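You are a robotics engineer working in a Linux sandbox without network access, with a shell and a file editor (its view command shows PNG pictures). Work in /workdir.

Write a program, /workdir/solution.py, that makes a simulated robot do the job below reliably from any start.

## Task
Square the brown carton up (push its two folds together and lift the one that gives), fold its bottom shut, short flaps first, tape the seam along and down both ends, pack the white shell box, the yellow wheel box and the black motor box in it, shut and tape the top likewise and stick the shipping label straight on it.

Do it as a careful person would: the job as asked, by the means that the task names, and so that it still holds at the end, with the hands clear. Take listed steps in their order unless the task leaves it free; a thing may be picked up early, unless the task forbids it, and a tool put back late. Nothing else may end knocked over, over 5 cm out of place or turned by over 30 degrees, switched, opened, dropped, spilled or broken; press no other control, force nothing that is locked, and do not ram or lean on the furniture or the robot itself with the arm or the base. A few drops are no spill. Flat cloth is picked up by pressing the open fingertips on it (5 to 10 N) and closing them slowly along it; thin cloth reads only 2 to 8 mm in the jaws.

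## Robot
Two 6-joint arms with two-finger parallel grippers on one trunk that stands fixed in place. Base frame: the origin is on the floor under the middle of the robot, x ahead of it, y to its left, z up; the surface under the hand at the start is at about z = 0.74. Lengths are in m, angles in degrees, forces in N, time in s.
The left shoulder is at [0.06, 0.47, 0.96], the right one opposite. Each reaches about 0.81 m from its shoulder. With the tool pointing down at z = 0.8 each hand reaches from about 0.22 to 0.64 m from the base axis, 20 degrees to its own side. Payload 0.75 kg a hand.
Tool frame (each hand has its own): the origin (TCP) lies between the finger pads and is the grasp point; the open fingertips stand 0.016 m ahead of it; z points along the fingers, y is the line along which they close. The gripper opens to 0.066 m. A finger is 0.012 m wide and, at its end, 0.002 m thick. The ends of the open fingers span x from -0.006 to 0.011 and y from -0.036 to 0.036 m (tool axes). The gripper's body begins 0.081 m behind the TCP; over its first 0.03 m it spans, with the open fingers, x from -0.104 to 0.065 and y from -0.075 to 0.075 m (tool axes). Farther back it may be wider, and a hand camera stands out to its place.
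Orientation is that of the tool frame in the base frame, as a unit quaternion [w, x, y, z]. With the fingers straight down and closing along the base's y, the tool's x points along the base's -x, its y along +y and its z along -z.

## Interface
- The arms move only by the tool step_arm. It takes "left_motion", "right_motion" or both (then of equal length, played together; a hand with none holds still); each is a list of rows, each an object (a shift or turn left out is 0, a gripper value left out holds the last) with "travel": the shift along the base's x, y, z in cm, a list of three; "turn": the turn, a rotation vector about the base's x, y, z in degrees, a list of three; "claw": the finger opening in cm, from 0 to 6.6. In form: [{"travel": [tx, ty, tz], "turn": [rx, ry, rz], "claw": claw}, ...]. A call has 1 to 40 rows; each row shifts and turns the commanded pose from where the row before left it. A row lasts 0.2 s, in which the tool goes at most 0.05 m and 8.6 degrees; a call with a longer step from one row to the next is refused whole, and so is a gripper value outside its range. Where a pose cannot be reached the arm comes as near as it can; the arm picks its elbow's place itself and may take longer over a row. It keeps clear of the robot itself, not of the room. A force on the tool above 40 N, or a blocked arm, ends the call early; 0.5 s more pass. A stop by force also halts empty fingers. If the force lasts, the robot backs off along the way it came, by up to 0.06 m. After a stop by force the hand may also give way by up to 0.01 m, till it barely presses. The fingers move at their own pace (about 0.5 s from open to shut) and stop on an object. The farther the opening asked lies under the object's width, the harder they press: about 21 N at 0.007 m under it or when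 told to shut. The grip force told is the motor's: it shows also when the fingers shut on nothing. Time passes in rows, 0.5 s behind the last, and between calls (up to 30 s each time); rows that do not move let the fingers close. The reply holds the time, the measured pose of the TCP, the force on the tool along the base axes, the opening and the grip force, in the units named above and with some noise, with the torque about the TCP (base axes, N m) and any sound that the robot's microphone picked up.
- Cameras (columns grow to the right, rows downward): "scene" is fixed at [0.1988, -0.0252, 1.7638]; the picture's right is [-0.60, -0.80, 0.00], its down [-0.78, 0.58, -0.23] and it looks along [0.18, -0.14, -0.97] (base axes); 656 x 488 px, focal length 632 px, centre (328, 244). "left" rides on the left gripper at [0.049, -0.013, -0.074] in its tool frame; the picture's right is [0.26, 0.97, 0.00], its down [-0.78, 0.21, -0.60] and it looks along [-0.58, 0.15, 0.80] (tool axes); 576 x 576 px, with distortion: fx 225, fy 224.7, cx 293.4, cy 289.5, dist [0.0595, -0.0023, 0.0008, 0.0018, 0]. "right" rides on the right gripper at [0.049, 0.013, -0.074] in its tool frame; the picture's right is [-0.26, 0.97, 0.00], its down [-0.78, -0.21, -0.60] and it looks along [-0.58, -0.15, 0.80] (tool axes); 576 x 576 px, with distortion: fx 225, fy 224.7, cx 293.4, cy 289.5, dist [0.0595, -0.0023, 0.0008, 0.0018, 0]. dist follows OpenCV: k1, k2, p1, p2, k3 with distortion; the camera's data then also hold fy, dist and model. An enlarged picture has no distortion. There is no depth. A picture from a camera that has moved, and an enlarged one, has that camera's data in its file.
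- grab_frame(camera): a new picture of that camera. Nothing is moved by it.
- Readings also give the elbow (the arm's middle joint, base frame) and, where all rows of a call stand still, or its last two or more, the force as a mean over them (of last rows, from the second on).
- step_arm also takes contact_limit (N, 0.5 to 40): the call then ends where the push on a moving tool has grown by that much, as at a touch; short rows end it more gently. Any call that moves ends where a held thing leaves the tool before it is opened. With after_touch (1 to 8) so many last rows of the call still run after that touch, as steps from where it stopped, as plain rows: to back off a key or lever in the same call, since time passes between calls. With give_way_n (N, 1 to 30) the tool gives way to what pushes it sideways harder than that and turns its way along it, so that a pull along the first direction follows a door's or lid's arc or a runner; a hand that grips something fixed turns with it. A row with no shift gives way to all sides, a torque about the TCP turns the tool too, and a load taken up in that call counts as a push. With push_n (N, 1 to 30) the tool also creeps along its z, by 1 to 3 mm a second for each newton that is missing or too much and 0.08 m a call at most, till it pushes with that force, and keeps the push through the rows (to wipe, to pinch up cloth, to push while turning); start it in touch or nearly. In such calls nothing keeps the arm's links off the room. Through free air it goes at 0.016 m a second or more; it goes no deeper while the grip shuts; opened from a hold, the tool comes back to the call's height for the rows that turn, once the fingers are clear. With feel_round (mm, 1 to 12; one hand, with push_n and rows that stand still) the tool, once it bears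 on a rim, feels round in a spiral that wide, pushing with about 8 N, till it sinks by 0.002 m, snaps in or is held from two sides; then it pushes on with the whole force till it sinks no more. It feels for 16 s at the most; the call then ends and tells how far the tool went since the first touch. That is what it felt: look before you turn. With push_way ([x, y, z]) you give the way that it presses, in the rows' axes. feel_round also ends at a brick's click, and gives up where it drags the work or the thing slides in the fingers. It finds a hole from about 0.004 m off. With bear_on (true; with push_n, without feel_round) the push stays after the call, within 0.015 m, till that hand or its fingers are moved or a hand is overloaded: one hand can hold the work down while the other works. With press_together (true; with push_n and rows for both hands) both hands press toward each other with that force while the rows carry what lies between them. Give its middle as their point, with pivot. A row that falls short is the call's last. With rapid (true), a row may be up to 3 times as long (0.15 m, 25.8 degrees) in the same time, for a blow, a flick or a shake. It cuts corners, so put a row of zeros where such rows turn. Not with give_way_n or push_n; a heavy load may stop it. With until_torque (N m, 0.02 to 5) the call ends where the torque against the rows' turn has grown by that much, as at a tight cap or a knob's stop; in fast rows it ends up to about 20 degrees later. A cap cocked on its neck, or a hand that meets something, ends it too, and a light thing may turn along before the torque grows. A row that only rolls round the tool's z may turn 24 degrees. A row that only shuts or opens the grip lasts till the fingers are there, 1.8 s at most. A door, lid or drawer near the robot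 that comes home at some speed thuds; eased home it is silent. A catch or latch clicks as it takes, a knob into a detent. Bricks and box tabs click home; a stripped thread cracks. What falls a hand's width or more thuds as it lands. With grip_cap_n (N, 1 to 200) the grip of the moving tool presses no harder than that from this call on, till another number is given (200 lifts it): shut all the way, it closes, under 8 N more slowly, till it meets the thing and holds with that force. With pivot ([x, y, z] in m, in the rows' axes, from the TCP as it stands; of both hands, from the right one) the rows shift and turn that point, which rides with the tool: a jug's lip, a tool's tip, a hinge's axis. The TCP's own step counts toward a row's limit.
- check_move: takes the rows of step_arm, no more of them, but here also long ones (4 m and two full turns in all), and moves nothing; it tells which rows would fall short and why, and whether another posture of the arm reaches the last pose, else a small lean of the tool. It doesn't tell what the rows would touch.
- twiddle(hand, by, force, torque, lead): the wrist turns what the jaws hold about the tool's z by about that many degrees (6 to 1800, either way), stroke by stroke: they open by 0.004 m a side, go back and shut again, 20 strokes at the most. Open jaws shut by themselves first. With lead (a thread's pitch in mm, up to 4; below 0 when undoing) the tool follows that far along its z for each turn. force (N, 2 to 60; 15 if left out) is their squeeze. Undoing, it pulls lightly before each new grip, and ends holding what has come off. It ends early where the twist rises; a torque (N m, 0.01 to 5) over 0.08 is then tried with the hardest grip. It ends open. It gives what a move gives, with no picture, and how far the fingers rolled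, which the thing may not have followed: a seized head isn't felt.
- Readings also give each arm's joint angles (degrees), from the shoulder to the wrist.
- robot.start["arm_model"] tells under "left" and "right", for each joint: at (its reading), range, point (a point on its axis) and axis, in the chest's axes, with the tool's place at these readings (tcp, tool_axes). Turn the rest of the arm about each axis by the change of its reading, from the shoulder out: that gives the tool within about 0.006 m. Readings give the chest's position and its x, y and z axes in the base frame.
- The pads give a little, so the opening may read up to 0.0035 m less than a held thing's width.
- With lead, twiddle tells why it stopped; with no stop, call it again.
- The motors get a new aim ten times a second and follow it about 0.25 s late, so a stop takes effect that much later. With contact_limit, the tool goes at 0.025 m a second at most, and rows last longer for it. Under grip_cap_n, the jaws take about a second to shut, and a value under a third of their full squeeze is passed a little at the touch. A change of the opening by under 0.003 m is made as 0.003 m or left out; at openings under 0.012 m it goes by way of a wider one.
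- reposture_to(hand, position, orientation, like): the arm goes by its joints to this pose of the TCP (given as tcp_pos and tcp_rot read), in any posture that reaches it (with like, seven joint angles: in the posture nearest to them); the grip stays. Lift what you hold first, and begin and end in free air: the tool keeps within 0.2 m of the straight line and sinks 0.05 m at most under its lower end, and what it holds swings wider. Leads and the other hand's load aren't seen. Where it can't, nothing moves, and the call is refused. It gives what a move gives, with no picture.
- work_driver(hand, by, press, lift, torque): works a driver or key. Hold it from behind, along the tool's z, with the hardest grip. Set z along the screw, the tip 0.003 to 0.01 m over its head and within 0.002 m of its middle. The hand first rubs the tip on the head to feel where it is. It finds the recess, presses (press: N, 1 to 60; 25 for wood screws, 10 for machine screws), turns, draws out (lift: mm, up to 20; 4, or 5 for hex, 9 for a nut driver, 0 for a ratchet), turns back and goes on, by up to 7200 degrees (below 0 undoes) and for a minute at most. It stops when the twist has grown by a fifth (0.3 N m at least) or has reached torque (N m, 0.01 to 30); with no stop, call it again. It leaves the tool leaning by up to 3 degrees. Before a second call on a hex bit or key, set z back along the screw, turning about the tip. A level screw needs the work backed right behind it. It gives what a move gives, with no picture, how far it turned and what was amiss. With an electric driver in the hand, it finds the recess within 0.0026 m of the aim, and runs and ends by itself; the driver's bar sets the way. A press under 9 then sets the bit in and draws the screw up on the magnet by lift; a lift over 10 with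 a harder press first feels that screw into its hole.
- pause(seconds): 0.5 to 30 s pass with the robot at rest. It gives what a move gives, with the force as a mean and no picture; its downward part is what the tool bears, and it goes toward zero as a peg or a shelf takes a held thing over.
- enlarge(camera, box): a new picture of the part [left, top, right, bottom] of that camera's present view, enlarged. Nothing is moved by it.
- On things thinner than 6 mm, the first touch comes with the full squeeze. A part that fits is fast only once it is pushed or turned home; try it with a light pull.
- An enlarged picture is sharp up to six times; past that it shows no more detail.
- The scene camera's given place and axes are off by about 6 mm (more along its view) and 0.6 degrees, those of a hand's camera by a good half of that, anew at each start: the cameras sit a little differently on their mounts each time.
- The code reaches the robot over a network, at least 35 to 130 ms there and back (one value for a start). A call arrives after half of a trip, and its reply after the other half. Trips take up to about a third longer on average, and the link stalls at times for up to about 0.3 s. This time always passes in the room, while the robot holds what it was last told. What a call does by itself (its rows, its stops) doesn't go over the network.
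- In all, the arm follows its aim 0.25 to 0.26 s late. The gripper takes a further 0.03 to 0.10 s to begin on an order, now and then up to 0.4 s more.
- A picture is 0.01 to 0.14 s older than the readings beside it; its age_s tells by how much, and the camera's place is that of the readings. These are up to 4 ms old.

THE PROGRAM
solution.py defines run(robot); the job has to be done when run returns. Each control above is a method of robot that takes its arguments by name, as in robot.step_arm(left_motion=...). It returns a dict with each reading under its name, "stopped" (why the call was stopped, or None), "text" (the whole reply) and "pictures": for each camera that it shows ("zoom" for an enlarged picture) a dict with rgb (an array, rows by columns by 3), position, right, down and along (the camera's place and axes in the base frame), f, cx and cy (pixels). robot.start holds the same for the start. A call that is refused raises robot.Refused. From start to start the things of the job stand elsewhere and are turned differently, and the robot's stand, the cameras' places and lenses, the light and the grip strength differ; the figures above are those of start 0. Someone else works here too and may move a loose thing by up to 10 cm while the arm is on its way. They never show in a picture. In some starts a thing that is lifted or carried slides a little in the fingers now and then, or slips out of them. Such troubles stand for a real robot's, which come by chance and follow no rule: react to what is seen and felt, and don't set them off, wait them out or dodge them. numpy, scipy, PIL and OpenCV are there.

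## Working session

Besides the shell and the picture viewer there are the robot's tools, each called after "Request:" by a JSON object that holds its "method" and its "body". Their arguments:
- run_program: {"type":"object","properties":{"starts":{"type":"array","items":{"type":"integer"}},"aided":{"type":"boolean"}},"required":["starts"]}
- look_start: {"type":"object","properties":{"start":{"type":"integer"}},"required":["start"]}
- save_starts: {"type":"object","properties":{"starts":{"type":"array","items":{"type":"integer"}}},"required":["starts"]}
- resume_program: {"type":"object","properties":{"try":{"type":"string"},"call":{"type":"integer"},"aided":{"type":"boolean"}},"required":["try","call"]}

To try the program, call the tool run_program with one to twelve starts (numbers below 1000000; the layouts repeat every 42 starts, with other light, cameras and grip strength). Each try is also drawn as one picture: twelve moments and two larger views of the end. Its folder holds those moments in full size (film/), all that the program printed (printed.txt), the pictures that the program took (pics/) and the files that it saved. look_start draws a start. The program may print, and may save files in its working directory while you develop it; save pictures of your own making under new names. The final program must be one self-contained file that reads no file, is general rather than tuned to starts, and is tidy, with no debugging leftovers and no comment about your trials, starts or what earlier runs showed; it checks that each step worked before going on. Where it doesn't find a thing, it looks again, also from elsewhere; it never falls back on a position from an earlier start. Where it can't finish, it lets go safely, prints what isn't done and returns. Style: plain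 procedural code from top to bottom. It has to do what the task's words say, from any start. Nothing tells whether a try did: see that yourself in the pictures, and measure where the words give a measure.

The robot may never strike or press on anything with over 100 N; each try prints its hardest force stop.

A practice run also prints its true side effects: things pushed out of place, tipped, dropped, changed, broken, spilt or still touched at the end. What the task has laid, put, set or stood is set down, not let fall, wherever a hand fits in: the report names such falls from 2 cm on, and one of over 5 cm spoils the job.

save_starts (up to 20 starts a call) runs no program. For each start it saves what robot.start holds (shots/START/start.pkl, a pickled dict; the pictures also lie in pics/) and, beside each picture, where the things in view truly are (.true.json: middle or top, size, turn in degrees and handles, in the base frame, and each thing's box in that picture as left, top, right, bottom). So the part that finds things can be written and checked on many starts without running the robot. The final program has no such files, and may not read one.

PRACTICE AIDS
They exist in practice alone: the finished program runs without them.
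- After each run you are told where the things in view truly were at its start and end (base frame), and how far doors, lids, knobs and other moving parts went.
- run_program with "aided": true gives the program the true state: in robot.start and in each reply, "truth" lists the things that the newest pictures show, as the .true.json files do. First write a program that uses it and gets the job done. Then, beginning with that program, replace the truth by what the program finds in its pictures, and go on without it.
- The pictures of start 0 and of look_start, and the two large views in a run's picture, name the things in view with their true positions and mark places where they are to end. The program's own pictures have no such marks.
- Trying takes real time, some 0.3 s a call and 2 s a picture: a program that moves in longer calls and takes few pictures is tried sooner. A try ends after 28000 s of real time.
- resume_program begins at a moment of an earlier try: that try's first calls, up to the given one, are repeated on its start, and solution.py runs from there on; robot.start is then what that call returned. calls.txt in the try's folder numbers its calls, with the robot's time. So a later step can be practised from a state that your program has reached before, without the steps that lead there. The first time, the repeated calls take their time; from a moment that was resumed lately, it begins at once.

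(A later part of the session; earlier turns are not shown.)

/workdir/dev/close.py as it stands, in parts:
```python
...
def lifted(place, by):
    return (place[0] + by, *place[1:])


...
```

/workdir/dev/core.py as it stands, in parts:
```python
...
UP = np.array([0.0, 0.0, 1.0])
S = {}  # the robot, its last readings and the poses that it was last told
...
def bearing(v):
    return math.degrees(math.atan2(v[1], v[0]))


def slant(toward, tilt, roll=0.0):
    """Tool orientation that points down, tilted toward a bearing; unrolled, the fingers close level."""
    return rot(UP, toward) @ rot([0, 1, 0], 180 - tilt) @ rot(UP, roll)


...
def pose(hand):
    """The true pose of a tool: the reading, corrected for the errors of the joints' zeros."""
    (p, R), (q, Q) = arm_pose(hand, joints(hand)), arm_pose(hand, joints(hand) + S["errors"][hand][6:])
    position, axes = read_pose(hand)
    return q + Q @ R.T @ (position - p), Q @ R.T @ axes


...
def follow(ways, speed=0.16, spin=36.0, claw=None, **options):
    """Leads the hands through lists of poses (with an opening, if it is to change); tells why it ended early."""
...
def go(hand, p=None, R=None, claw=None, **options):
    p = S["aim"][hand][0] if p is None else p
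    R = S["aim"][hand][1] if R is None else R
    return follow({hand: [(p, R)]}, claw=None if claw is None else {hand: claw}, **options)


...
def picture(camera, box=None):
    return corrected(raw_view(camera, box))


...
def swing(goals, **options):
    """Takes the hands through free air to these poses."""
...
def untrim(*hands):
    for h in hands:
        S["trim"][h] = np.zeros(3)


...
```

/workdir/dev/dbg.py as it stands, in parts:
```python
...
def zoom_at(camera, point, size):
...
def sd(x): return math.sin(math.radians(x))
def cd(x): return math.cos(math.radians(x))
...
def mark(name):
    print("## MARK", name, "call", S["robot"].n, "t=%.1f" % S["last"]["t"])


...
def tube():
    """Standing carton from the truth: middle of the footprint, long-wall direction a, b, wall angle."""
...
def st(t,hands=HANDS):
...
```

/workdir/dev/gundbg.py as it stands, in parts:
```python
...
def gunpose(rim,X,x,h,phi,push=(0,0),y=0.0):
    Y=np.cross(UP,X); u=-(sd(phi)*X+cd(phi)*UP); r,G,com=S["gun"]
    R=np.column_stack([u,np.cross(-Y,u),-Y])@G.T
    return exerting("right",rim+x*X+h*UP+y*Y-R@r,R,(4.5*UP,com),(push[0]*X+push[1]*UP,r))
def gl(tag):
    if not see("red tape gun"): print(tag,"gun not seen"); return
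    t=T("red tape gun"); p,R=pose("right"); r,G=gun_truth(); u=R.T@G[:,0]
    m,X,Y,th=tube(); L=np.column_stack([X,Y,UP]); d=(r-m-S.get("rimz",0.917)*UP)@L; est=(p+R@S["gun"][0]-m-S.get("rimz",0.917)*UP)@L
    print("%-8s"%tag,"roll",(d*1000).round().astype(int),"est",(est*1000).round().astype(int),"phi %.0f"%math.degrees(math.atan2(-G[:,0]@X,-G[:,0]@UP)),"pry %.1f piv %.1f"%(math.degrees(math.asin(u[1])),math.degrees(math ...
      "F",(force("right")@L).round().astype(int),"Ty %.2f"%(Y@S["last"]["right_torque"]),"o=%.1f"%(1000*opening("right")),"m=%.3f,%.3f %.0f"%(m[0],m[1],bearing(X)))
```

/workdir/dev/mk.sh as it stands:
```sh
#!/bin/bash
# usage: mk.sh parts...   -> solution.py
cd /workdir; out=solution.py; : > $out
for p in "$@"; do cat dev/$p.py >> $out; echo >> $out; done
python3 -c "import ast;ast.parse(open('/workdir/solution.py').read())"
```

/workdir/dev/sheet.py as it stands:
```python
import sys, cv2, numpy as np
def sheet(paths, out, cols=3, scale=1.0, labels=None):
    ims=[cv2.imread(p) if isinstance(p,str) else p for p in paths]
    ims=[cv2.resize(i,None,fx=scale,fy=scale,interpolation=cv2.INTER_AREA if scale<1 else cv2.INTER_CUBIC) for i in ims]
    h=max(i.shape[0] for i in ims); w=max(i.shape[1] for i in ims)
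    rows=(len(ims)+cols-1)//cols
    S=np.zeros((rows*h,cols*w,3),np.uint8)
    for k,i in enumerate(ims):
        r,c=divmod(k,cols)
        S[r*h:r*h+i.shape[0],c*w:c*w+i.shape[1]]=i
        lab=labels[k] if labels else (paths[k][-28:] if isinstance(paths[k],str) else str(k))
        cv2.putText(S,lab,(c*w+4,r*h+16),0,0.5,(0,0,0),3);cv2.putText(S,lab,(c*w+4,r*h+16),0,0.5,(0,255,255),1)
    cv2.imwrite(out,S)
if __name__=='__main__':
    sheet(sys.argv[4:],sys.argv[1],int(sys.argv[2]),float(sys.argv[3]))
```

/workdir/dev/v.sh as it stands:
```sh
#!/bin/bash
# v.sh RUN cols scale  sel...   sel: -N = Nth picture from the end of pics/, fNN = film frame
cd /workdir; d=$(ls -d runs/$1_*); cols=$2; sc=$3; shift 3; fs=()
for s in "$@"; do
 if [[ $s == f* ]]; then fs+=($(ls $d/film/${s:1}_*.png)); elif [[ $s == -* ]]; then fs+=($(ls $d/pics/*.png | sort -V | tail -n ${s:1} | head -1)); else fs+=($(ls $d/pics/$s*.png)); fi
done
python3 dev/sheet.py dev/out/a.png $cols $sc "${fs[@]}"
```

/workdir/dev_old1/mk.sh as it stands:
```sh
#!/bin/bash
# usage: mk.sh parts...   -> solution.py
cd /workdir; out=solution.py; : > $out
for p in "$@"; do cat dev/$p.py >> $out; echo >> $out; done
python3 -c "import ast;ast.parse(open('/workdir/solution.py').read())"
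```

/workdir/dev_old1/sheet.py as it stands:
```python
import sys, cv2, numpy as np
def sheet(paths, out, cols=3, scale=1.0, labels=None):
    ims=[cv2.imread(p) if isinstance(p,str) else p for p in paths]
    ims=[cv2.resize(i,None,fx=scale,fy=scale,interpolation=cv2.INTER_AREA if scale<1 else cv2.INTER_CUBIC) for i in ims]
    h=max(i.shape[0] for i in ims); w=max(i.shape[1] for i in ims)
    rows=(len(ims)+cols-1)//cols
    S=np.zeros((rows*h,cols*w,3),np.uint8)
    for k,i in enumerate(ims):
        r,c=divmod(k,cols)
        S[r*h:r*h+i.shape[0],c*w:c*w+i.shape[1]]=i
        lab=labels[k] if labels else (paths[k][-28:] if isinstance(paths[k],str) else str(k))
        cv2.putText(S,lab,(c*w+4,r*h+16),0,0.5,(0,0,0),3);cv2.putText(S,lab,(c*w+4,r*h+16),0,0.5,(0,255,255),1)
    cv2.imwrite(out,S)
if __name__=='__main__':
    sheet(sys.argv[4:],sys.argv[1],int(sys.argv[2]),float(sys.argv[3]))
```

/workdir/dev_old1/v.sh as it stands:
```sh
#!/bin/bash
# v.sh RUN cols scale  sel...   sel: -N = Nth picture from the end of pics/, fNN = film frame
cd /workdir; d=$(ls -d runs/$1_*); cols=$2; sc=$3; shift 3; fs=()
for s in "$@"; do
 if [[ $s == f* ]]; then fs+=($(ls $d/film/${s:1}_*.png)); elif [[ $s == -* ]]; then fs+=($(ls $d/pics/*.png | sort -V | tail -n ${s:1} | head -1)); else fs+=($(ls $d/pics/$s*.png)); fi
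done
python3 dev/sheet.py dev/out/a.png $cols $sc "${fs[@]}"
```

```bash
cd /workdir; for r in 040 041 044 055; do echo "=== $r"; sed -n '/^RESUME/,$p' runs/${r}_start31/solution.py; done
```

```text
=== 040
RESUME=96
def body():
    picture("scene")
    m,a,b,th=tube()
    m,X,Y,th=tube(); rim=m+0.917*UP
    out={"left":-X,"right":X}; R={"left":leaning(-X,28,Y),"right":leaning(X,22,-Y)}
    def short(h,angs): return flap_way(rim+0.108*out[h]+(-0.01*Y if h=="left" else 0.01*Y),out[h],R[h],0.04,angs)
    swing({h:lifted(short(h,[-8])[0],0.03*UP-0.0*out[h]) for h in HANDS}); st("above")
    follow({h:short(h,(-8,0,15,30,45,60,75,90,100)) for h in HANDS},speed=0.08); st("shorts"); settle(*HANDS); st("shorts2"); S["trim"]={h:np.zeros(3) for h in HANDS}
    follow({h:[lifted(w,0.004*UP) for w in short(h,(80,60,45))]+[lifted(short(h,[45])[0],0.05*UP+0.02*out[h])] for h in HANDS}); st("off"); mark("creased")
    r=0.04
    RR=slant(bearing(-X),42)
    def both(beta,gap=0.0):
        e,hh=r*sd(beta)-gap*cd(beta),r*cd(beta)+0.002+gap*sd(beta)
        e2,h2=0.05*sd(beta)-gap*cd(beta),0.05*cd(beta)+0.002+gap*sd(beta)
        return straddle(rim,X,Y,e,0.04,25,0.066,hh),(rim+(0.108-e2)*X-0.015*Y+h2*UP-0.016*RR[:,2],RR,0.012)
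    l,rr=both(50,0.075)
    swing({"left":lifted(l,0.03*UP),"right":lifted(rr,0.0*UP)}); follow({"left":[l],"right":[rr]}); st("ready")
    W=[both(50,0.01)]+[both(bb) for bb in (60,75,90)]+[both(90,-0.006)]
    follow({"left":[w[0] for w in W],"right":[w[1] for w in W]},speed=0.08); st("pressed"); settle("left"); st("pressed2"); picture("scene"); picture("right")
    for psi,w,ins in ((50,.066,.04),(68,.06,.042),(78,.05,.046),(80,.042,.05)):
        follow({"left":[straddle(rim,X,Y,r,ins,psi,w,-0.005)]},speed=0.05,spin=25); st("roll %d"%psi)
    picture("scene"); picture("right"); mark("flap1")

=== 041
RESUME=104
def body():
    picture("scene")
    m,X,Y,th=tube(); rim=m+0.917*UP
    r=0.034; sg={"left":1,"right":-1}
    def pos(h,beta,gap,ins,psi,w=0.066):
        e,hh=r*sd(beta)-gap*cd(beta),r*cd(beta)+0.002+gap*sd(beta)
        return straddle(rim,sg[h]*X,sg[h]*Y,e,ins,psi,w,hh,tilt=50)
    swing({h:lifted(pos(h,50,0.06,0.035,15),0.03*UP) for h in HANDS}); st("ready")
    follow({h:[pos(h,50,0.03,0.035,15),pos(h,50,0.008,0.047,15),pos(h,65,0,0.048,18)] for h in HANDS},speed=0.1)
    lead({h:[pos(h,80,0,0.048,22),pos(h,90,0,0.048,30),pos(h,90,0,0.048,38)] for h in HANDS},speed=0.08); st("pressed")
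    for psi,w in ((48,.066),(58,.066),(68,.066),(77,.064),(85,.058),(86,.054)):
        lead({h:[pos(h,90,0,0.048,psi,w)] for h in HANDS},speed=0.05,spin=25); st("roll %d"%psi)
    picture("scene"); picture("right"); mark("flap1"); print(S["trim"])
    untrim(*HANDS)
    follow({h:[pos(h,90,0.004,0.05,70),lifted(pos(h,90,0.004,0.05,65),-0.07*sg[h]*X+0.035*UP)] for h in HANDS},speed=0.08); st("out"); picture("scene")
    S["robot"].pause(seconds=5); picture("scene"); st("later"); mark("half")

=== 044
RESUME=119
def body():
    picture("scene")
    sg={"left":1,"right":-1}; xs={"left":-0.03,"right":0.0}; W={"left":0.066,"right":0.004}
    def pos(h,al,gap=0.0,r=0.052):
        o=sg[h]*Y; tip=rim+xs[h]*X+0.072*o+0.003*UP+r*(UP*cd(al)-o*sd(al))+(gap+0.002)*(o*cd(al)+UP*sd(al))
        return fingertip(tip,R[h],o,W[h])
    m,X,Y,th=tube(); rim=m+0.917*UP
    for h in ("right","left"):
        untrim(h); p=straddle(rim,sg[h]*X,sg[h]*Y,0.034,0.05,68,0.066,0.007,tilt=50)
        if h=="right":
            S["trim"]["left"]=S["trim"]["left"]*[0.2,0.2,1]-0.004*UP
            follow({"right":[p],"left":[S["aim"]["left"]]})
        follow({h:[p,lifted(p,-0.055*sg[h]*X+0.03*UP),straddle(rim,sg[h]*X,sg[h]*Y,-0.02,0.05,68,0.066,0.1,tilt=25)]},speed=0.1); picture("scene"); st("out")
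        m,X,Y,th=tube(); rim=m+0.917*UP; brg=bearing(X); R={"left":slant(brg-50,42),"right":slant(brg+130,38)}
        swing({h:lifted(pos(h,20,0.025),0.05*UP)}); follow({h:[pos(h,20,0.02),pos(h,20,0.005)]}); st("ready")
        for al in (30,45,60,75,90):
            lead({h:[pos(h,al)]},speed=0.06,gain=0.6); st("long %d"%al)
        S["trim"][h]=np.array([0,0,-0.015 if h=="right" else -0.04]); follow({h:[pos(h,90)]}); st("press")
    untrim("right"); shift("right",0.07*UP-0.04*Y); picture("scene"); st("held"); mark("held")
    h,u=np.array([0.389,-0.399,0.769])-0.094*heading(7)-0.018*heading(97),heading(7); g=h+0.048*u; g[2]=0.763
    RG=leaning(np.cross(UP,u),0,u); RG=rot(UP,12)@RG
    swing({"right":(g+0.2*UP,RG,0.05)}); reach("right",g+0.06*UP); go("right",g,speed=0.08); grip("right",0.0); picture("scene"); gs("grip"); mark("gripped")
    shift("right",0.03*UP,speed=0.05); go("right",[0.36,-0.45,1.06],speed=0.12); gs("lift"); mark("lifted")
    go("right",[0.42,-0.40,1.08],rot(UP,80)@RG); gs("yaw")
    go("right",[0.46,-0.38,1.1],rot(UP,160)@RG); gs("yaw")
    m,X,Y,th=tube(); rim=m+0.917*UP
    reposture("right",[0.50,-0.32,1.12],slant(25,90),True); picture("scene"); gs("hang"); print(joints("right")); mark("hang")

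=== 055
RESUME=146
def body():
    swing({"right":(np.array([0.3,-0.5,1.1]),DOWN)}); reposture("right",*S["aim"]["right"])
    picture("right")
    h,u=gun_lying(); g=h+0.048*u; g[2]=0.763
    RG=rot(UP,10)@leaning(np.cross(UP,u),0,u)
    swing({"right":(g+0.2*UP,RG,0.05)}); reach("right",g+0.06*UP); go("right",g,speed=0.08); grip("right",0.0); gs("grip"); mark("gripped")
    grip("right",0.0,grip_cap_n=12); gs("light")
    u=pose("right")[1][:,0]*[1,1,0]
    for a in (15,30,42,50,60): go("right",g+0.195*(sd(a)*UP+(1-cd(a))*u),speed=0.08); gs("up %d"%a)
    shift("right",0.05*UP); gs("free"); picture("right")
    grip("right",0.0,grip_cap_n=200); gs("firm"); mark("hanging"); gun_fix()
    picture("scene"); m,X,Y,th=tube(); rim=m+0.917*UP
    swing({"right":(np.array([0.45,-0.42,1.08]),rot(UP,180)@RG)}); gs("yawed")
    swing({"right":gunpose(rim,X,0.17,0.0,20,y=-0.05)}); gl("near"); gun_fix()
    untrim("right"); go("right",*gunpose(rim,X,0.14,-0.045,42)); gl("ready"); mark("ready")
    zoom_at("scene",rim+0.14*X,0.4); picture("right"); picture("left")
```

```bash
cd /workdir; cat > dev/x.py <<'EOF'
RESUME=172
def body():
    picture("scene")
    m,X,Y,th=tube(); rim=m+0.917*UP; brg=bearing(X)
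    def roll(x,h,phi,a,F,tag="",quiet=False):
        go("right",*gunpose(rim,X,x,h,phi,(-F*sd(a),-F*cd(a))),speed=0.06)
        if not quiet: gl(tag or "%.0f,%.0f"%(1000*x,1000*h))
    roll(0.126,-0.05,42,90,0,quiet=True)
    for F in (3,6): roll(0.123,-0.05,42,90,F,quiet=F<6)
    for h in (-0.02,0.0): roll(0.123,h,42,90,6)
    roll(0.121,0.012,42,90,5)
    roll(0.113,0.02,38,90,3)
    roll(0.104,0.022,25,90,0)
    roll(0.102,0.018,10,0,0)
    roll(0.100,0.014,0,0,12)
    mark("over")
    for x in (0.06,0.02): roll(x,0.014,-10,0,12)
    mark("top"); zoom_at("scene",rim+0.05*X,0.3)
    RL=slant(brg-50,42); S["trim"]["left"]=np.zeros(3)
    follow({"left":[lifted(S["aim"]["left"],0.025*UP)]})
    tip=rim+0.0*X+0.055*Y+0.003*UP-0.016*RL[:,2]
    follow({"left":[(tip+0.025*UP,RL,0.004),(tip,RL)]}); S["trim"]["left"]=-0.04*UP; follow({"left":[(tip,RL)]}); st("l on")
    for x in (-0.04,-0.1): roll(x,0.014,-15,0,12)
    mark("end")
    roll(-0.111,0.014,-25,0,8)
    roll(-0.122,0.012,-35,-45,3)
    roll(-0.127,0.0,-50,-90,0)
    roll(-0.123,-0.006,-58,-90,6)
    for h in (-0.03,-0.055): roll(-0.123,h,-58,-90,6)
    mark("down"); zoom_at("scene",rim-0.02*X,0.3)
    for phi in (-48,-40,-32,-24): roll(-0.123,-0.055,phi,-90,5)
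    mark("tipped"); zoom_at("scene",rim-0.02*X,0.3)
EOF
bash dev/mk.sh core kin close cal dbg gundbg x
```

```text
(no output)
```

Request:
{"method": "resume_program", "body": {"try": "055_start31", "call": 172, "aided": true}}

```text
start 31: the program ran to its end; ended at 282 s after 32 calls; force stops 0; side effects: parcel back bottom is still touched; parcel gun is still touched; picture: runs/057_start31/film.png
truly, at the start (base frame, m): brown carton middle [0.342, -0.055, 0.742], turned -103.0 degrees; white shell box middle [0.509, 0.133, 0.774], turned -6.0 degrees; brown carton inside top [0.299, -0.045, 0.818], turned -103.0 degrees; yellow wheel box middle [0.314, 0.252, 0.755], turned -10.0 degrees; black motor box middle [0.267, 0.345, 0.758], turned -62.0 degrees; shipping label middle [0.466, 0.273, 0.815], turned -83.0 degrees; brown carton left wall middle [0.35, -0.02, 0.748], turned to 2.0 degrees (shut 90.0, open 0.0); brown carton left top flap middle [0.433, -0.039, 0.748], turned to 0.0 degrees (shut 90.0, open 0.0); brown carton front top flap middle [0.429, -0.074, 0.742], turned to 0.0 degrees (shut 90.0, open 0.0); brown carton left bottom flap middle [0.267, -0.002, 0.748], turned to 0.0 degrees (shut 90.0, open 0.0); brown carton front bottom flap middle [0.256, -0.035, 0.742], turned to 0.0 degrees (shut 90.0, open 0.0); brown carton back wall middle [0.31, -0.201, 0.751], turned to 178.0 degrees (shut 90.0, open 0.0); brown carton back top flap middle [0.396, -0.22, 0.751], turned to 0.0 degrees (shut 90.0, open 0.0); brown carton back bottom flap middle [0.223, -0.182, 0.751], turned to 0.0 degrees (shut 90.0, open 0.0); label feeder middle [0.504, 0.278, 0.777], turned -83.0 degrees; red tape gun middle [0.389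, -0.399, 0.769], turned 7.0 degrees
truly, at the end (base frame, m): brown carton middle [0.344, -0.166, 0.866], turned -37.0 degrees; white shell box middle [0.565, 0.133, 0.774], turned -10.0 degrees; brown carton inside top [0.39, -0.105, 0.911], turned -37.0 degrees; yellow wheel box middle [0.314, 0.252, 0.755], turned -10.0 degrees; black motor box middle [0.267, 0.345, 0.758], turned -62.0 degrees; shipping label middle [0.466, 0.273, 0.815], turned -83.0 degrees; brown carton back bottom flap middle [0.414, -0.074, 0.917], turned to 90.3 degrees (shut 90.0, open 0.0); brown carton back wall middle [0.437, -0.044, 0.866], turned to 90.4 degrees (shut 90.0, open 0.0); red tape gun middle [0.294, -0.047, 1.057], turned -64.0 degrees; brown carton right bottom flap middle [0.45, -0.149, 0.913], turned to 90.0 degrees (shut 90.0, open 0.0); brown carton left bottom flap middle [0.332, -0.061, 0.913], turned to 90.0 degrees (shut 90.0, open 0.0); brown carton front bottom flap middle [0.367, -0.136, 0.917], turned to 90.3 degrees (shut 90.0, open 0.0); brown carton right wall middle [0.48, -0.172, 0.866], turned to 89.6 degrees (shut 90.0, open 0.0); brown carton left wall middle [0.301, -0.038, 0.866], turned to 89.6 degrees (shut 90.0, open 0.0); brown carton back top flap middle [0.437, -0.044, 0.778], turned to -0.3 degrees (shut 90.0, open 0.0); brown carton left top flap middle [0.301, -0.038, 0.781], turned to -1.1 degrees (shut 90.0, open 0.0)
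truly, parts that move: brown carton left wall turns from 90 (shut) to 0 (open) degrees: 2 at the start, 2 to 89.6 on the way, 89.6 at the end; brown carton left top flap turns from 90 (shut) to 0 (open) degrees: 0 at the start, -1.1 to 0 on the way, -1.1 at the end; brown carton front top flap turns from 90 (shut) to 0 (open) degrees: 0 at the start, 0 to 0 on the way, 0 at the end; brown carton left bottom flap turns from 90 (shut) to 0 (open) degrees: 0 at the start, 0 to 90 on the way, 90 at the end; brown carton front bottom flap turns from 90 (shut) to 0 (open) degrees: 0 at the start, 0 to 90.3 on the way, 90.3 at the end; brown carton back wall turns from 90 (shut) to 0 (open) degrees: 178 at the start, 90.4 to 178 on the way, 90.4 at the end; brown carton back top flap turns from 90 (shut) to 0 (open) degrees: 0 at the start, -2.8 to 0.5 on the way, -0.3 at the end; brown carton back bottom flap turns from 90 (shut) to 0 (open) degrees: 0 at the start, 0 to 90.3 on the way, 90.3 at the end
m=0.385,-0.108 -37
104,22   roll [111   3  14] est [103   3  20] phi 23 pry -3.5 piv 46.2 F [ 9  8 -1] Ty 0.07 o=22.1 m=0.385,-0.108 -37
102,18   roll [108   0  13] est [102   2  17] phi 8 pry -2.7 piv 45.7 F [6 8 0] Ty 0.16 o=21.8 m=0.385,-0.108 -37
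  !! call 183 heard: rip
100,14   roll [105  -4  13] est [108  -4  13] phi -1 pry 0.1 piv 46.4 F [4 6 9] Ty 0.32 o=21.8 m=0.385,-0.108 -37
## MARK over call 183 t=258.6
  !! call 184 heard: rip
60,14    roll [65 -5 13] est [66 -4 13] phi -11 pry -0.2 piv 46.1 F [ 3  4 10] Ty -0.11 o=21.8 m=0.385,-0.108 -37
  !! call 185 heard: rip
20,14    roll [25 -8 13] est [26 -6 13] phi -11 pry -0.3 piv 45.7 F [ 2  6 10] Ty -0.16 o=21.8 m=0.385,-0.108 -37
## MARK top call 185 t=262.0
l on      l e=[ 7 -4  5] F=[ 2 -4 20] r e=[-2 -5 15] F=[3 3 6] | c=0.337,-0.169,0.866 y=-37 t=90 lw=90 lb=90 rb=90 fb=90 bb=90
  !! call 191 heard: rip
-40,14   roll [-37 -11  13] est [-35  -3  13] phi -15 pry -0.1 piv 43.7 F [ 3 -6  4] Ty -0.26 o=21.8 m=0.384,-0.108 -37
-100,14  roll [-93  -9  14] est [-93  -2  13] phi -15 pry -0.5 piv 43.8 F [ 3 -5  4] Ty -0.23 o=21.8 m=0.384,-0.108 -37
## MARK end call 192 t=269.1
  !! call 193 heard: snap
-111,14  roll [-121  -12    7] est [-117   -2    7] phi -22 pry 0.6 piv 43.1 F [ 1 -4 -4] Ty 0.42 o=21.8 m=0.384,-0.108 -37
-122,12  roll [-118   -8   14] est [-114    1   16] phi -34 pry 0.8 piv 43.5 F [ 5 -7 -7] Ty 0.42 o=21.8 m=0.384,-0.108 -37
-127,0   roll [-130   -8    4] est [-126    1    5] phi -48 pry 0.4 piv 43.1 F [ 5 -5 -6] Ty 0.45 o=21.8 m=0.384,-0.108 -37
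  !! call 196 heard: rip
-123,-6  roll [-111   -8   12] est [-108    2   14] phi -60 pry 0.3 piv 43.3 F [ 3 -4 -3] Ty 0.37 o=21.8 m=0.384,-0.108 -37
-123,-30 roll [-99  -6  13] est [-101    4    7] phi -66 pry -2.5 piv 42.5 F [-2  1  5] Ty -0.82 o=22.1 m=0.384,-0.108 -37
-123,-55 roll [-88 -15  13] est [-98   7 -13] phi -73 pry -7.9 piv 37.9 F [-1  1  7] Ty -1.24 o=23.3 m=0.384,-0.108 -37
## MARK down call 198 t=277.2
-123,-55 roll [-75 -33  12] est [-92   6 -22] phi -66 pry -10.1 piv 32.2 F [-7  5  6] Ty -1.16 o=24.4 m=0.384,-0.108 -37
-123,-55 roll [-65 -36  13] est [-89   7 -22] phi -60 pry -11.8 piv 31.1 F [-5  6  6] Ty -1.14 o=24.6 m=0.384,-0.108 -37
-123,-55 roll [-57 -50  13] est [-87   9 -25] phi -53 pry -12.8 piv 26.5 F [-5  7  7] Ty -1.02 o=25.2 m=0.384,-0.108 -37
-123,-55 roll [-51 -61  13] est [-85   9 -26] phi -47 pry -13.4 piv 22.7 F [-4  6  8] Ty -0.89 o=25.2 m=0.384,-0.108 -37
## MARK tipped call 203 t=282.0
## END call 204
```

```bash
cd /workdir; head -12 runs/057_start31/printed.txt; bash dev/v.sh 057 3 0.8 -3 -2 -1; ls runs/057_start31/film
```

```text
restored 056 call 173
123,-50  roll [124   1 -55] est [119   2 -46] phi 41 pry -3.5 piv 46.1 F [14  7 -4] Ty -0.90 o=22.1 m=0.385,-0.108 -37
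  !! call 177 heard: rip
123,-20  roll [124   1 -27] est [117   1 -18] phi 41 pry -3.9 piv 46.1 F [ 5  0 -8] Ty -0.77 o=22.1 m=0.385,-0.108 -37
  !! call 178 heard: rip
123,0    roll [123   2  -4] est [117   1   5] phi 41 pry -3.5 piv 46.4 F [ 3 -2 -8] Ty -0.83 o=22.1 m=0.385,-0.108 -37
121,12   roll [113   1  11] est [107   2  22] phi 41 pry -4.1 piv 45.9 F [ 2  3 -6] Ty -0.21 o=22.1 m=0.385,-0.108 -37
113,20   roll [110   0  12] est [102   1  23] phi 37 pry -4.5 piv 45.9 F [11  9 -2] Ty 0.01 o=22.1 m=0.385,-0.108 -37
104,22   roll [111   3  14] est [103   3  20] phi 23 pry -3.5 piv 46.2 F [ 9  8 -1] Ty 0.07 o=22.1 m=0.385,-0.108 -37
102,18   roll [108   0  13] est [102   2  17] phi 8 pry -2.7 piv 45.7 F [6 8 0] Ty 0.16 o=21.8 m=0.385,-0.108 -37
  !! call 183 heard: rip
100,14   roll [105  -4  13] est [108  -4  13] phi -1 pry 0.1 piv 46.4 F [4 6 9] Ty 0.32 o=21.8 m=0.385,-0.108 -37
00_246s.png
01_246s.png
02_247s.png
03_247s.png
04_261s.png
05_261s.png
06_262s.png
07_262s.png
08_276s.png
09_276s.png
10_282s.png
11_282s.png
```

View /workdir/dev/out/a.png

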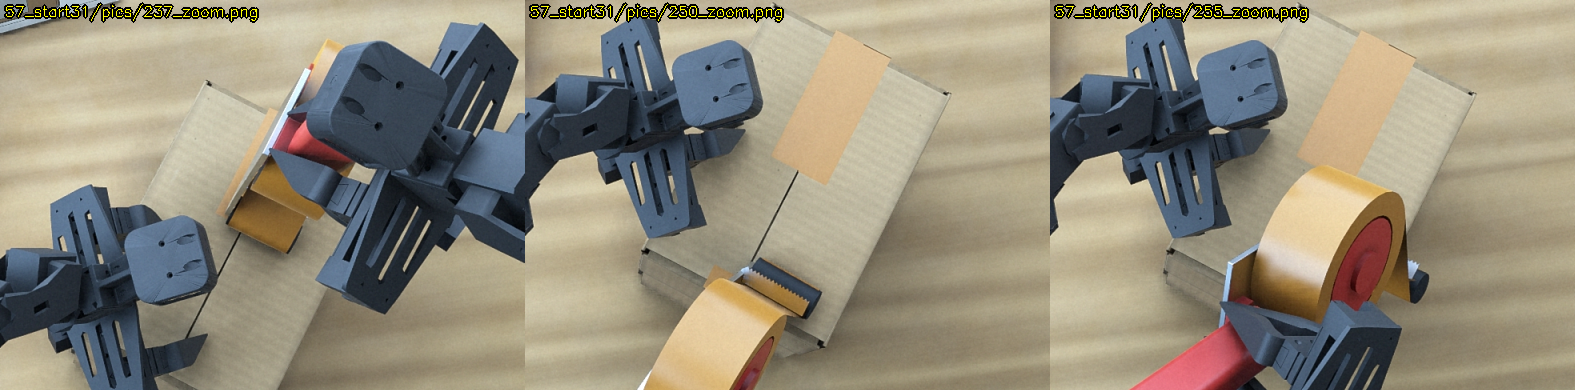

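```bash
cd /workdir; cat > dev/x.py <<'EOF'
RESUME=184
def body():
    picture("scene")
    m,X,Y,th=tube(); rim=m+0.917*UP; brg=bearing(X)
    def roller():
        p,R=pose("right"); return p+R@S["gun"][0]
    def roll(x,h,phi,a,F,tag="",quiet=False,fix=(),y=0.0):
        P=gunpose(rim,X,x,h,phi,(-F*sd(a),-F*cd(a)),y=y)
        go("right",*P,speed=0.06)
        for i in range(2):
            e=roller()-(rim+x*X+h*UP+y*Y); e=sum((d*(d@e) for d in fix),np.zeros(3))
            if np.linalg.norm(e)<0.004: break
            S["trim"]["right"]=S["trim"]["right"]-0.8*e; go("right",*P,speed=0.06)
        if not quiet: gl(tag or "%.0f,%.0f"%(1000*x,1000*h))
    roll(0.045,0.014,-10,0,18)
    RL=slant(brg-50,42); S["trim"]["left"]=np.zeros(3)
    follow({"left":[lifted(S["aim"]["left"],0.025*UP)]}); gl("l up")
    tip=rim+0.0*X+0.058*Y+0.003*UP-0.016*RL[:,2]
    follow({"left":[(tip+0.025*UP-0.02*X,RL,0.004),(tip+0.02*UP,RL),(tip,RL)]}); S["trim"]["left"]=-0.04*UP; follow({"left":[(tip,RL)]}); st("l on"); gl("l on")
    for x in (-0.02,-0.1): roll(x,0.014,-12,0,18,y=-0.003)
    mark("end"); zoom_at("scene",rim,0.3)
    roll(-0.104,0.014,-20,0,12,y=-0.003)
    roll(-0.106,0.020,-30,0,0,y=-0.003)
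    roll(-0.130,0.018,-45,0,0,fix=(X,UP),y=-0.003)
    roll(-0.131,-0.014,-58,0,0,fix=(X,UP),y=-0.003)
    roll(-0.121,-0.016,-58,-90,7,y=-0.003)
    for h in (-0.035,-0.06): roll(-0.121,h,-58,-90,7,y=-0.003)
    mark("down"); zoom_at("scene",rim-0.02*X,0.3)
    for phi in (-48,-40,-32,-24): roll(-0.121,-0.06,phi,-90,5,y=-0.003)
    mark("tipped"); 
    untrim("right"); roll(-0.17,-0.04,-24,0,0); roll(-0.17,0.06,-24,0,0); roll(-0.1,0.1,0,0,0,y=-0.12); zoom_at("scene",rim-0.02*X,0.3)
    untrim("left"); follow({"left":[lifted(S["aim"]["left"],0.08*UP)]})
    swing({"left":(rim-0.2*X+0.1*Y+0.05*UP,slant(brg-25,50))}); picture("left"); st("end")
EOF
bash dev/mk.sh core kin close cal dbg gundbg x
```

```text
(no output)
```

Request:
{"method": "resume_program", "body": {"try": "057_start31", "call": 184, "aided": true}}

```text
start 31: the program ran to its end; ended at 298 s after 31 calls; force stops 0; side effects: parcel gun is still touched; picture: runs/058_start31/film.png
truly, at the start (base frame, m): brown carton middle [0.342, -0.055, 0.742], turned -103.0 degrees; white shell box middle [0.509, 0.133, 0.774], turned -6.0 degrees; brown carton inside top [0.299, -0.045, 0.818], turned -103.0 degrees; yellow wheel box middle [0.314, 0.252, 0.755], turned -10.0 degrees; black motor box middle [0.267, 0.345, 0.758], turned -62.0 degrees; shipping label middle [0.466, 0.273, 0.815], turned -83.0 degrees; brown carton left wall middle [0.35, -0.02, 0.748], turned to 2.0 degrees (shut 90.0, open 0.0); brown carton left top flap middle [0.433, -0.039, 0.748], turned to 0.0 degrees (shut 90.0, open 0.0); brown carton front top flap middle [0.429, -0.074, 0.742], turned to 0.0 degrees (shut 90.0, open 0.0); brown carton left bottom flap middle [0.267, -0.002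, 0.748], turned to 0.0 degrees (shut 90.0, open 0.0); brown carton front bottom flap middle [0.256, -0.035, 0.742], turned to 0.0 degrees (shut 90.0, open 0.0); brown carton back wall middle [0.31, -0.201, 0.751], turned to 178.0 degrees (shut 90.0, open 0.0); brown carton back top flap middle [0.396, -0.22, 0.751], turned to 0.0 degrees (shut 90.0, open 0.0); brown carton back bottom flap middle [0.223, -0.182, 0.751], turned to 0.0 degrees (shut 90.0, open 0.0); label feeder middle [0.504, 0.278, 0.777], turned -83.0 degrees; red tape gun middle [0.389, -0.399, 0.769], turned 7.0 degrees
truly, at the end (base frame, m): brown carton middle [0.337, -0.171, 0.866], turned -36.0 degrees; white shell box middle [0.565, 0.133, 0.774], turned -10.0 degrees; brown carton inside top [0.382, -0.108, 0.911], turned -36.0 degrees; yellow wheel box middle [0.314, 0.252, 0.755], turned -10.0 degrees; black motor box middle [0.267, 0.345, 0.758], turned -62.0 degrees; shipping label middle [0.466, 0.273, 0.815], turned -83.0 degrees; red tape gun middle [0.267, -0.186, 1.171], turned -128.0 degrees; brown carton left wall middle [0.292, -0.043, 0.866], turned to 89.6 degrees (shut 90.0, open 0.0); brown carton left bottom flap middle [0.322, -0.066, 0.913], turned to 89.8 degrees (shut 90.0, open 0.0); brown carton back bottom flap middle [0.405, -0.077, 0.917], turned to 90.1 degrees (shut 90.0, open 0.0); brown carton back wall middle [0.428, -0.046, 0.866], turned to 90.4 degrees (shut 90.0, open 0.0); brown carton left top flap middle [0.291, -0.043, 0.782], turned to -1.1 degrees (shut 90.0, open 0.0); brown carton front bottom flap middle [0.36, -0.14, 0.917], turned to 90.1 degrees (shut 90.0, open 0.0); brown carton back top flap middle [0.428, -0.045, 0.778], turned to -1.4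 degrees (shut 90.0, open 0.0); brown carton right bottom flap middle [0.442, -0.151, 0.913], turned to 89.8 degrees (shut 90.0, open 0.0); brown carton right wall middle [0.473, -0.174, 0.866], turned to 89.6 degrees (shut 90.0, open 0.0)
truly, parts that move: brown carton left wall turns from 90 (shut) to 0 (open) degrees: 2 at the start, 2 to 89.6 on the way, 89.6 at the end; brown carton left top flap turns from 90 (shut) to 0 (open) degrees: 0 at the start, -1.1 to 0 on the way, -1.1 at the end; brown carton front top flap turns from 90 (shut) to 0 (open) degrees: 0 at the start, 0 to 0 on the way, 0 at the end; brown carton left bottom flap turns from 90 (shut) to 0 (open) degrees: 0 at the start, 0 to 90.1 on the way, 89.8 at the end; brown carton front bottom flap turns from 90 (shut) to 0 (open) degrees: 0 at the start, 0 to 90.3 on the way, 90.1 at the end; brown carton back wall turns from 90 (shut) to 0 (open) degrees: 178 at the start, 90.4 to 178 on the way, 90.4 at the end; brown carton back top flap turns from 90 (shut) to 0 (open) degrees: 0 at the start, -10.7 to 0.5 on the way, -1.4 at the end; brown carton back bottom flap turns from 90 (shut) to 0 (open) degrees: 0 at the start, 0 to 90.4 on the way, 90.1 at the end
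 e=[ 6 -4  5] F=[ 3 -3 19] r e=[ 3 -3 25] F=[ 4  2 19] | c=0.335,-0.172,0.866 y=-37 t=90 lw=90 lb=90 rb=90 fb=90 bb=90
l on     roll [62 -4 13] est [56  2 11] phi -14 pry -2.5 piv 44.2 F [ 2  4 19] Ty -0.43 o=22.1 m=0.380,-0.114 -37
  !! call 190 heard: rip
-20,14   roll [ -4 -13  13] est [-12  -4  11] phi -16 pry -3.0 piv 43.1 F [ 2  5 12] Ty -0.44 o=22.1 m=0.380,-0.114 -37
  !! call 191 heard: snap
-100,14  roll [-104  -92   19] est [-97 -19 -10] phi -11 pry 0.2 piv 21.6 F [ 3 -6 -4] Ty -0.03 o=21.8 m=0.384,-0.108 -37
## MARK end call 191 t=269.4
-104,14  roll [-124  -86   20] est [-113  -13   -6] phi -17 pry 0.2 piv 21.8 F [ 2 -6 -7] Ty 0.25 o=21.8 m=0.384,-0.108 -37
-106,20  roll [-117  -74   44] est [-104   -1   25] phi -29 pry 0.2 piv 22.1 F [ 4 -6 -6] Ty 0.31 o=21.8 m=0.384,-0.108 -37
-130,18  roll [-147  -76   34] est [-128   -2   19] phi -44 pry 0.4 piv 21.7 F [-2  1 -2] Ty 0.18 o=21.8 m=0.384,-0.108 -37
-131,-14 roll [-150  -74    2] est [-131   -1  -10] phi -58 pry -0.5 piv 22.1 F [ 6 -5 -5] Ty 0.40 o=21.8 m=0.384,-0.108 -37
-121,-16 roll [-128  -76    5] est [-104   -1   -7] phi -61 pry 0.7 piv 21.0 F [-10   8  -2] Ty 0.31 o=21.8 m=0.384,-0.108 -37
-121,-35 roll [-132  -82    1] est [-104    2  -13] phi -62 pry 0.4 piv 17.8 F [-5  3  2] Ty -0.01 o=21.8 m=0.384,-0.109 -37
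-121,-60 roll [-141  -88  -24] est [-102   12  -46] phi -62 pry 0.4 piv 11.4 F [-1  1 -3] Ty 0.13 o=21.6 m=0.377,-0.119 -37
## MARK down call 201 t=280.1
-121,-60 roll [-137  -92  -29] est [-101    9  -56] phi -52 pry 0.9 piv 11.1 F [-6  7 -5] Ty 0.10 o=21.8 m=0.377,-0.118 -37
-121,-60 roll [-137  -91  -27] est [-106    9  -58] phi -43 pry 0.8 piv 11.3 F [-8  7 -4] Ty 0.36 o=21.8 m=0.377,-0.118 -37
-121,-60 roll [-139  -91  -24] est [-110   12  -58] phi -33 pry 1.5 piv 10.6 F [-9  8 -3] Ty 0.47 o=21.8 m=0.377,-0.118 -37
-121,-60 roll [-143  -92  -22] est [-111   11  -59] phi -22 pry 4.1 piv 10.2 F [-8  6 -2] Ty 0.62 o=22.5 m=0.377,-0.118 -37
## MARK tipped call 206 t=285.0
-170,-40 roll [-178  -67  -12] est [-167   13  -35] phi -24 pry -0.0 piv 19.6 F [ 4 -7 -7] Ty 0.20 o=21.8 m=0.377,-0.118 -37
-170,60  roll [-183  -66   86] est [-170   14   64] phi -23 pry 0.2 piv 19.3 F [ 5 -6 -9] Ty 0.18 o=21.8 m=0.377,-0.118 -37
-100,100 roll [-103 -184  127] est [-101 -106  102] phi 0 pry 0.0 piv 20.2 F [0 5 0] Ty 0.06 o=21.8 m=0.377,-0.118 -37
end       l e=[-1  1 -1] F=[-2  0 -3] r e=[-2  1 -6] F=[ 2  3 -2] | c=0.332,-0.171,0.866 y=-36 t=90 lw=90 lb=90 rb=90 fb=90 bb=90
## END call 215
```

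```bash
cd /workdir; head -8 runs/058_start31/printed.txt; bash dev/v.sh 058 3 0.8 $(ls runs/058_start31/pics/*zoom.png | xargs -n1 basename | cut -c1-3 | head -3) ; ls runs/058_start31/pics/*.png | wc -l
```

```text
restored 057 call 184
45,14    roll [62 -6 12] est [59 -4 12] phi -13 pry -1.7 piv 45.8 F [ 5  5 22] Ty -0.60 o=21.8 m=0.385,-0.108 -37
l up     roll [64 -4 13] est [57 -5 12] phi -14 pry -2.6 piv 46.2 F [ 2  5 22] Ty -0.58 o=21.8 m=0.385,-0.108 -37
l on      l e=[ 6 -4  5] F=[ 3 -3 19] r e=[ 3 -3 25] F=[ 4  2 19] | c=0.335,-0.172,0.866 y=-37 t=90 lw=90 lb=90 rb=90 fb=90 bb=90
l on     roll [62 -4 13] est [56  2 11] phi -14 pry -2.5 piv 44.2 F [ 2  4 19] Ty -0.43 o=22.1 m=0.380,-0.114 -37
  !! call 190 heard: rip
-20,14   roll [ -4 -13  13] est [-12  -4  11] phi -16 pry -3.0 piv 43.1 F [ 2  5 12] Ty -0.44 o=22.1 m=0.380,-0.114 -37
  !! call 191 heard: snap
6
```

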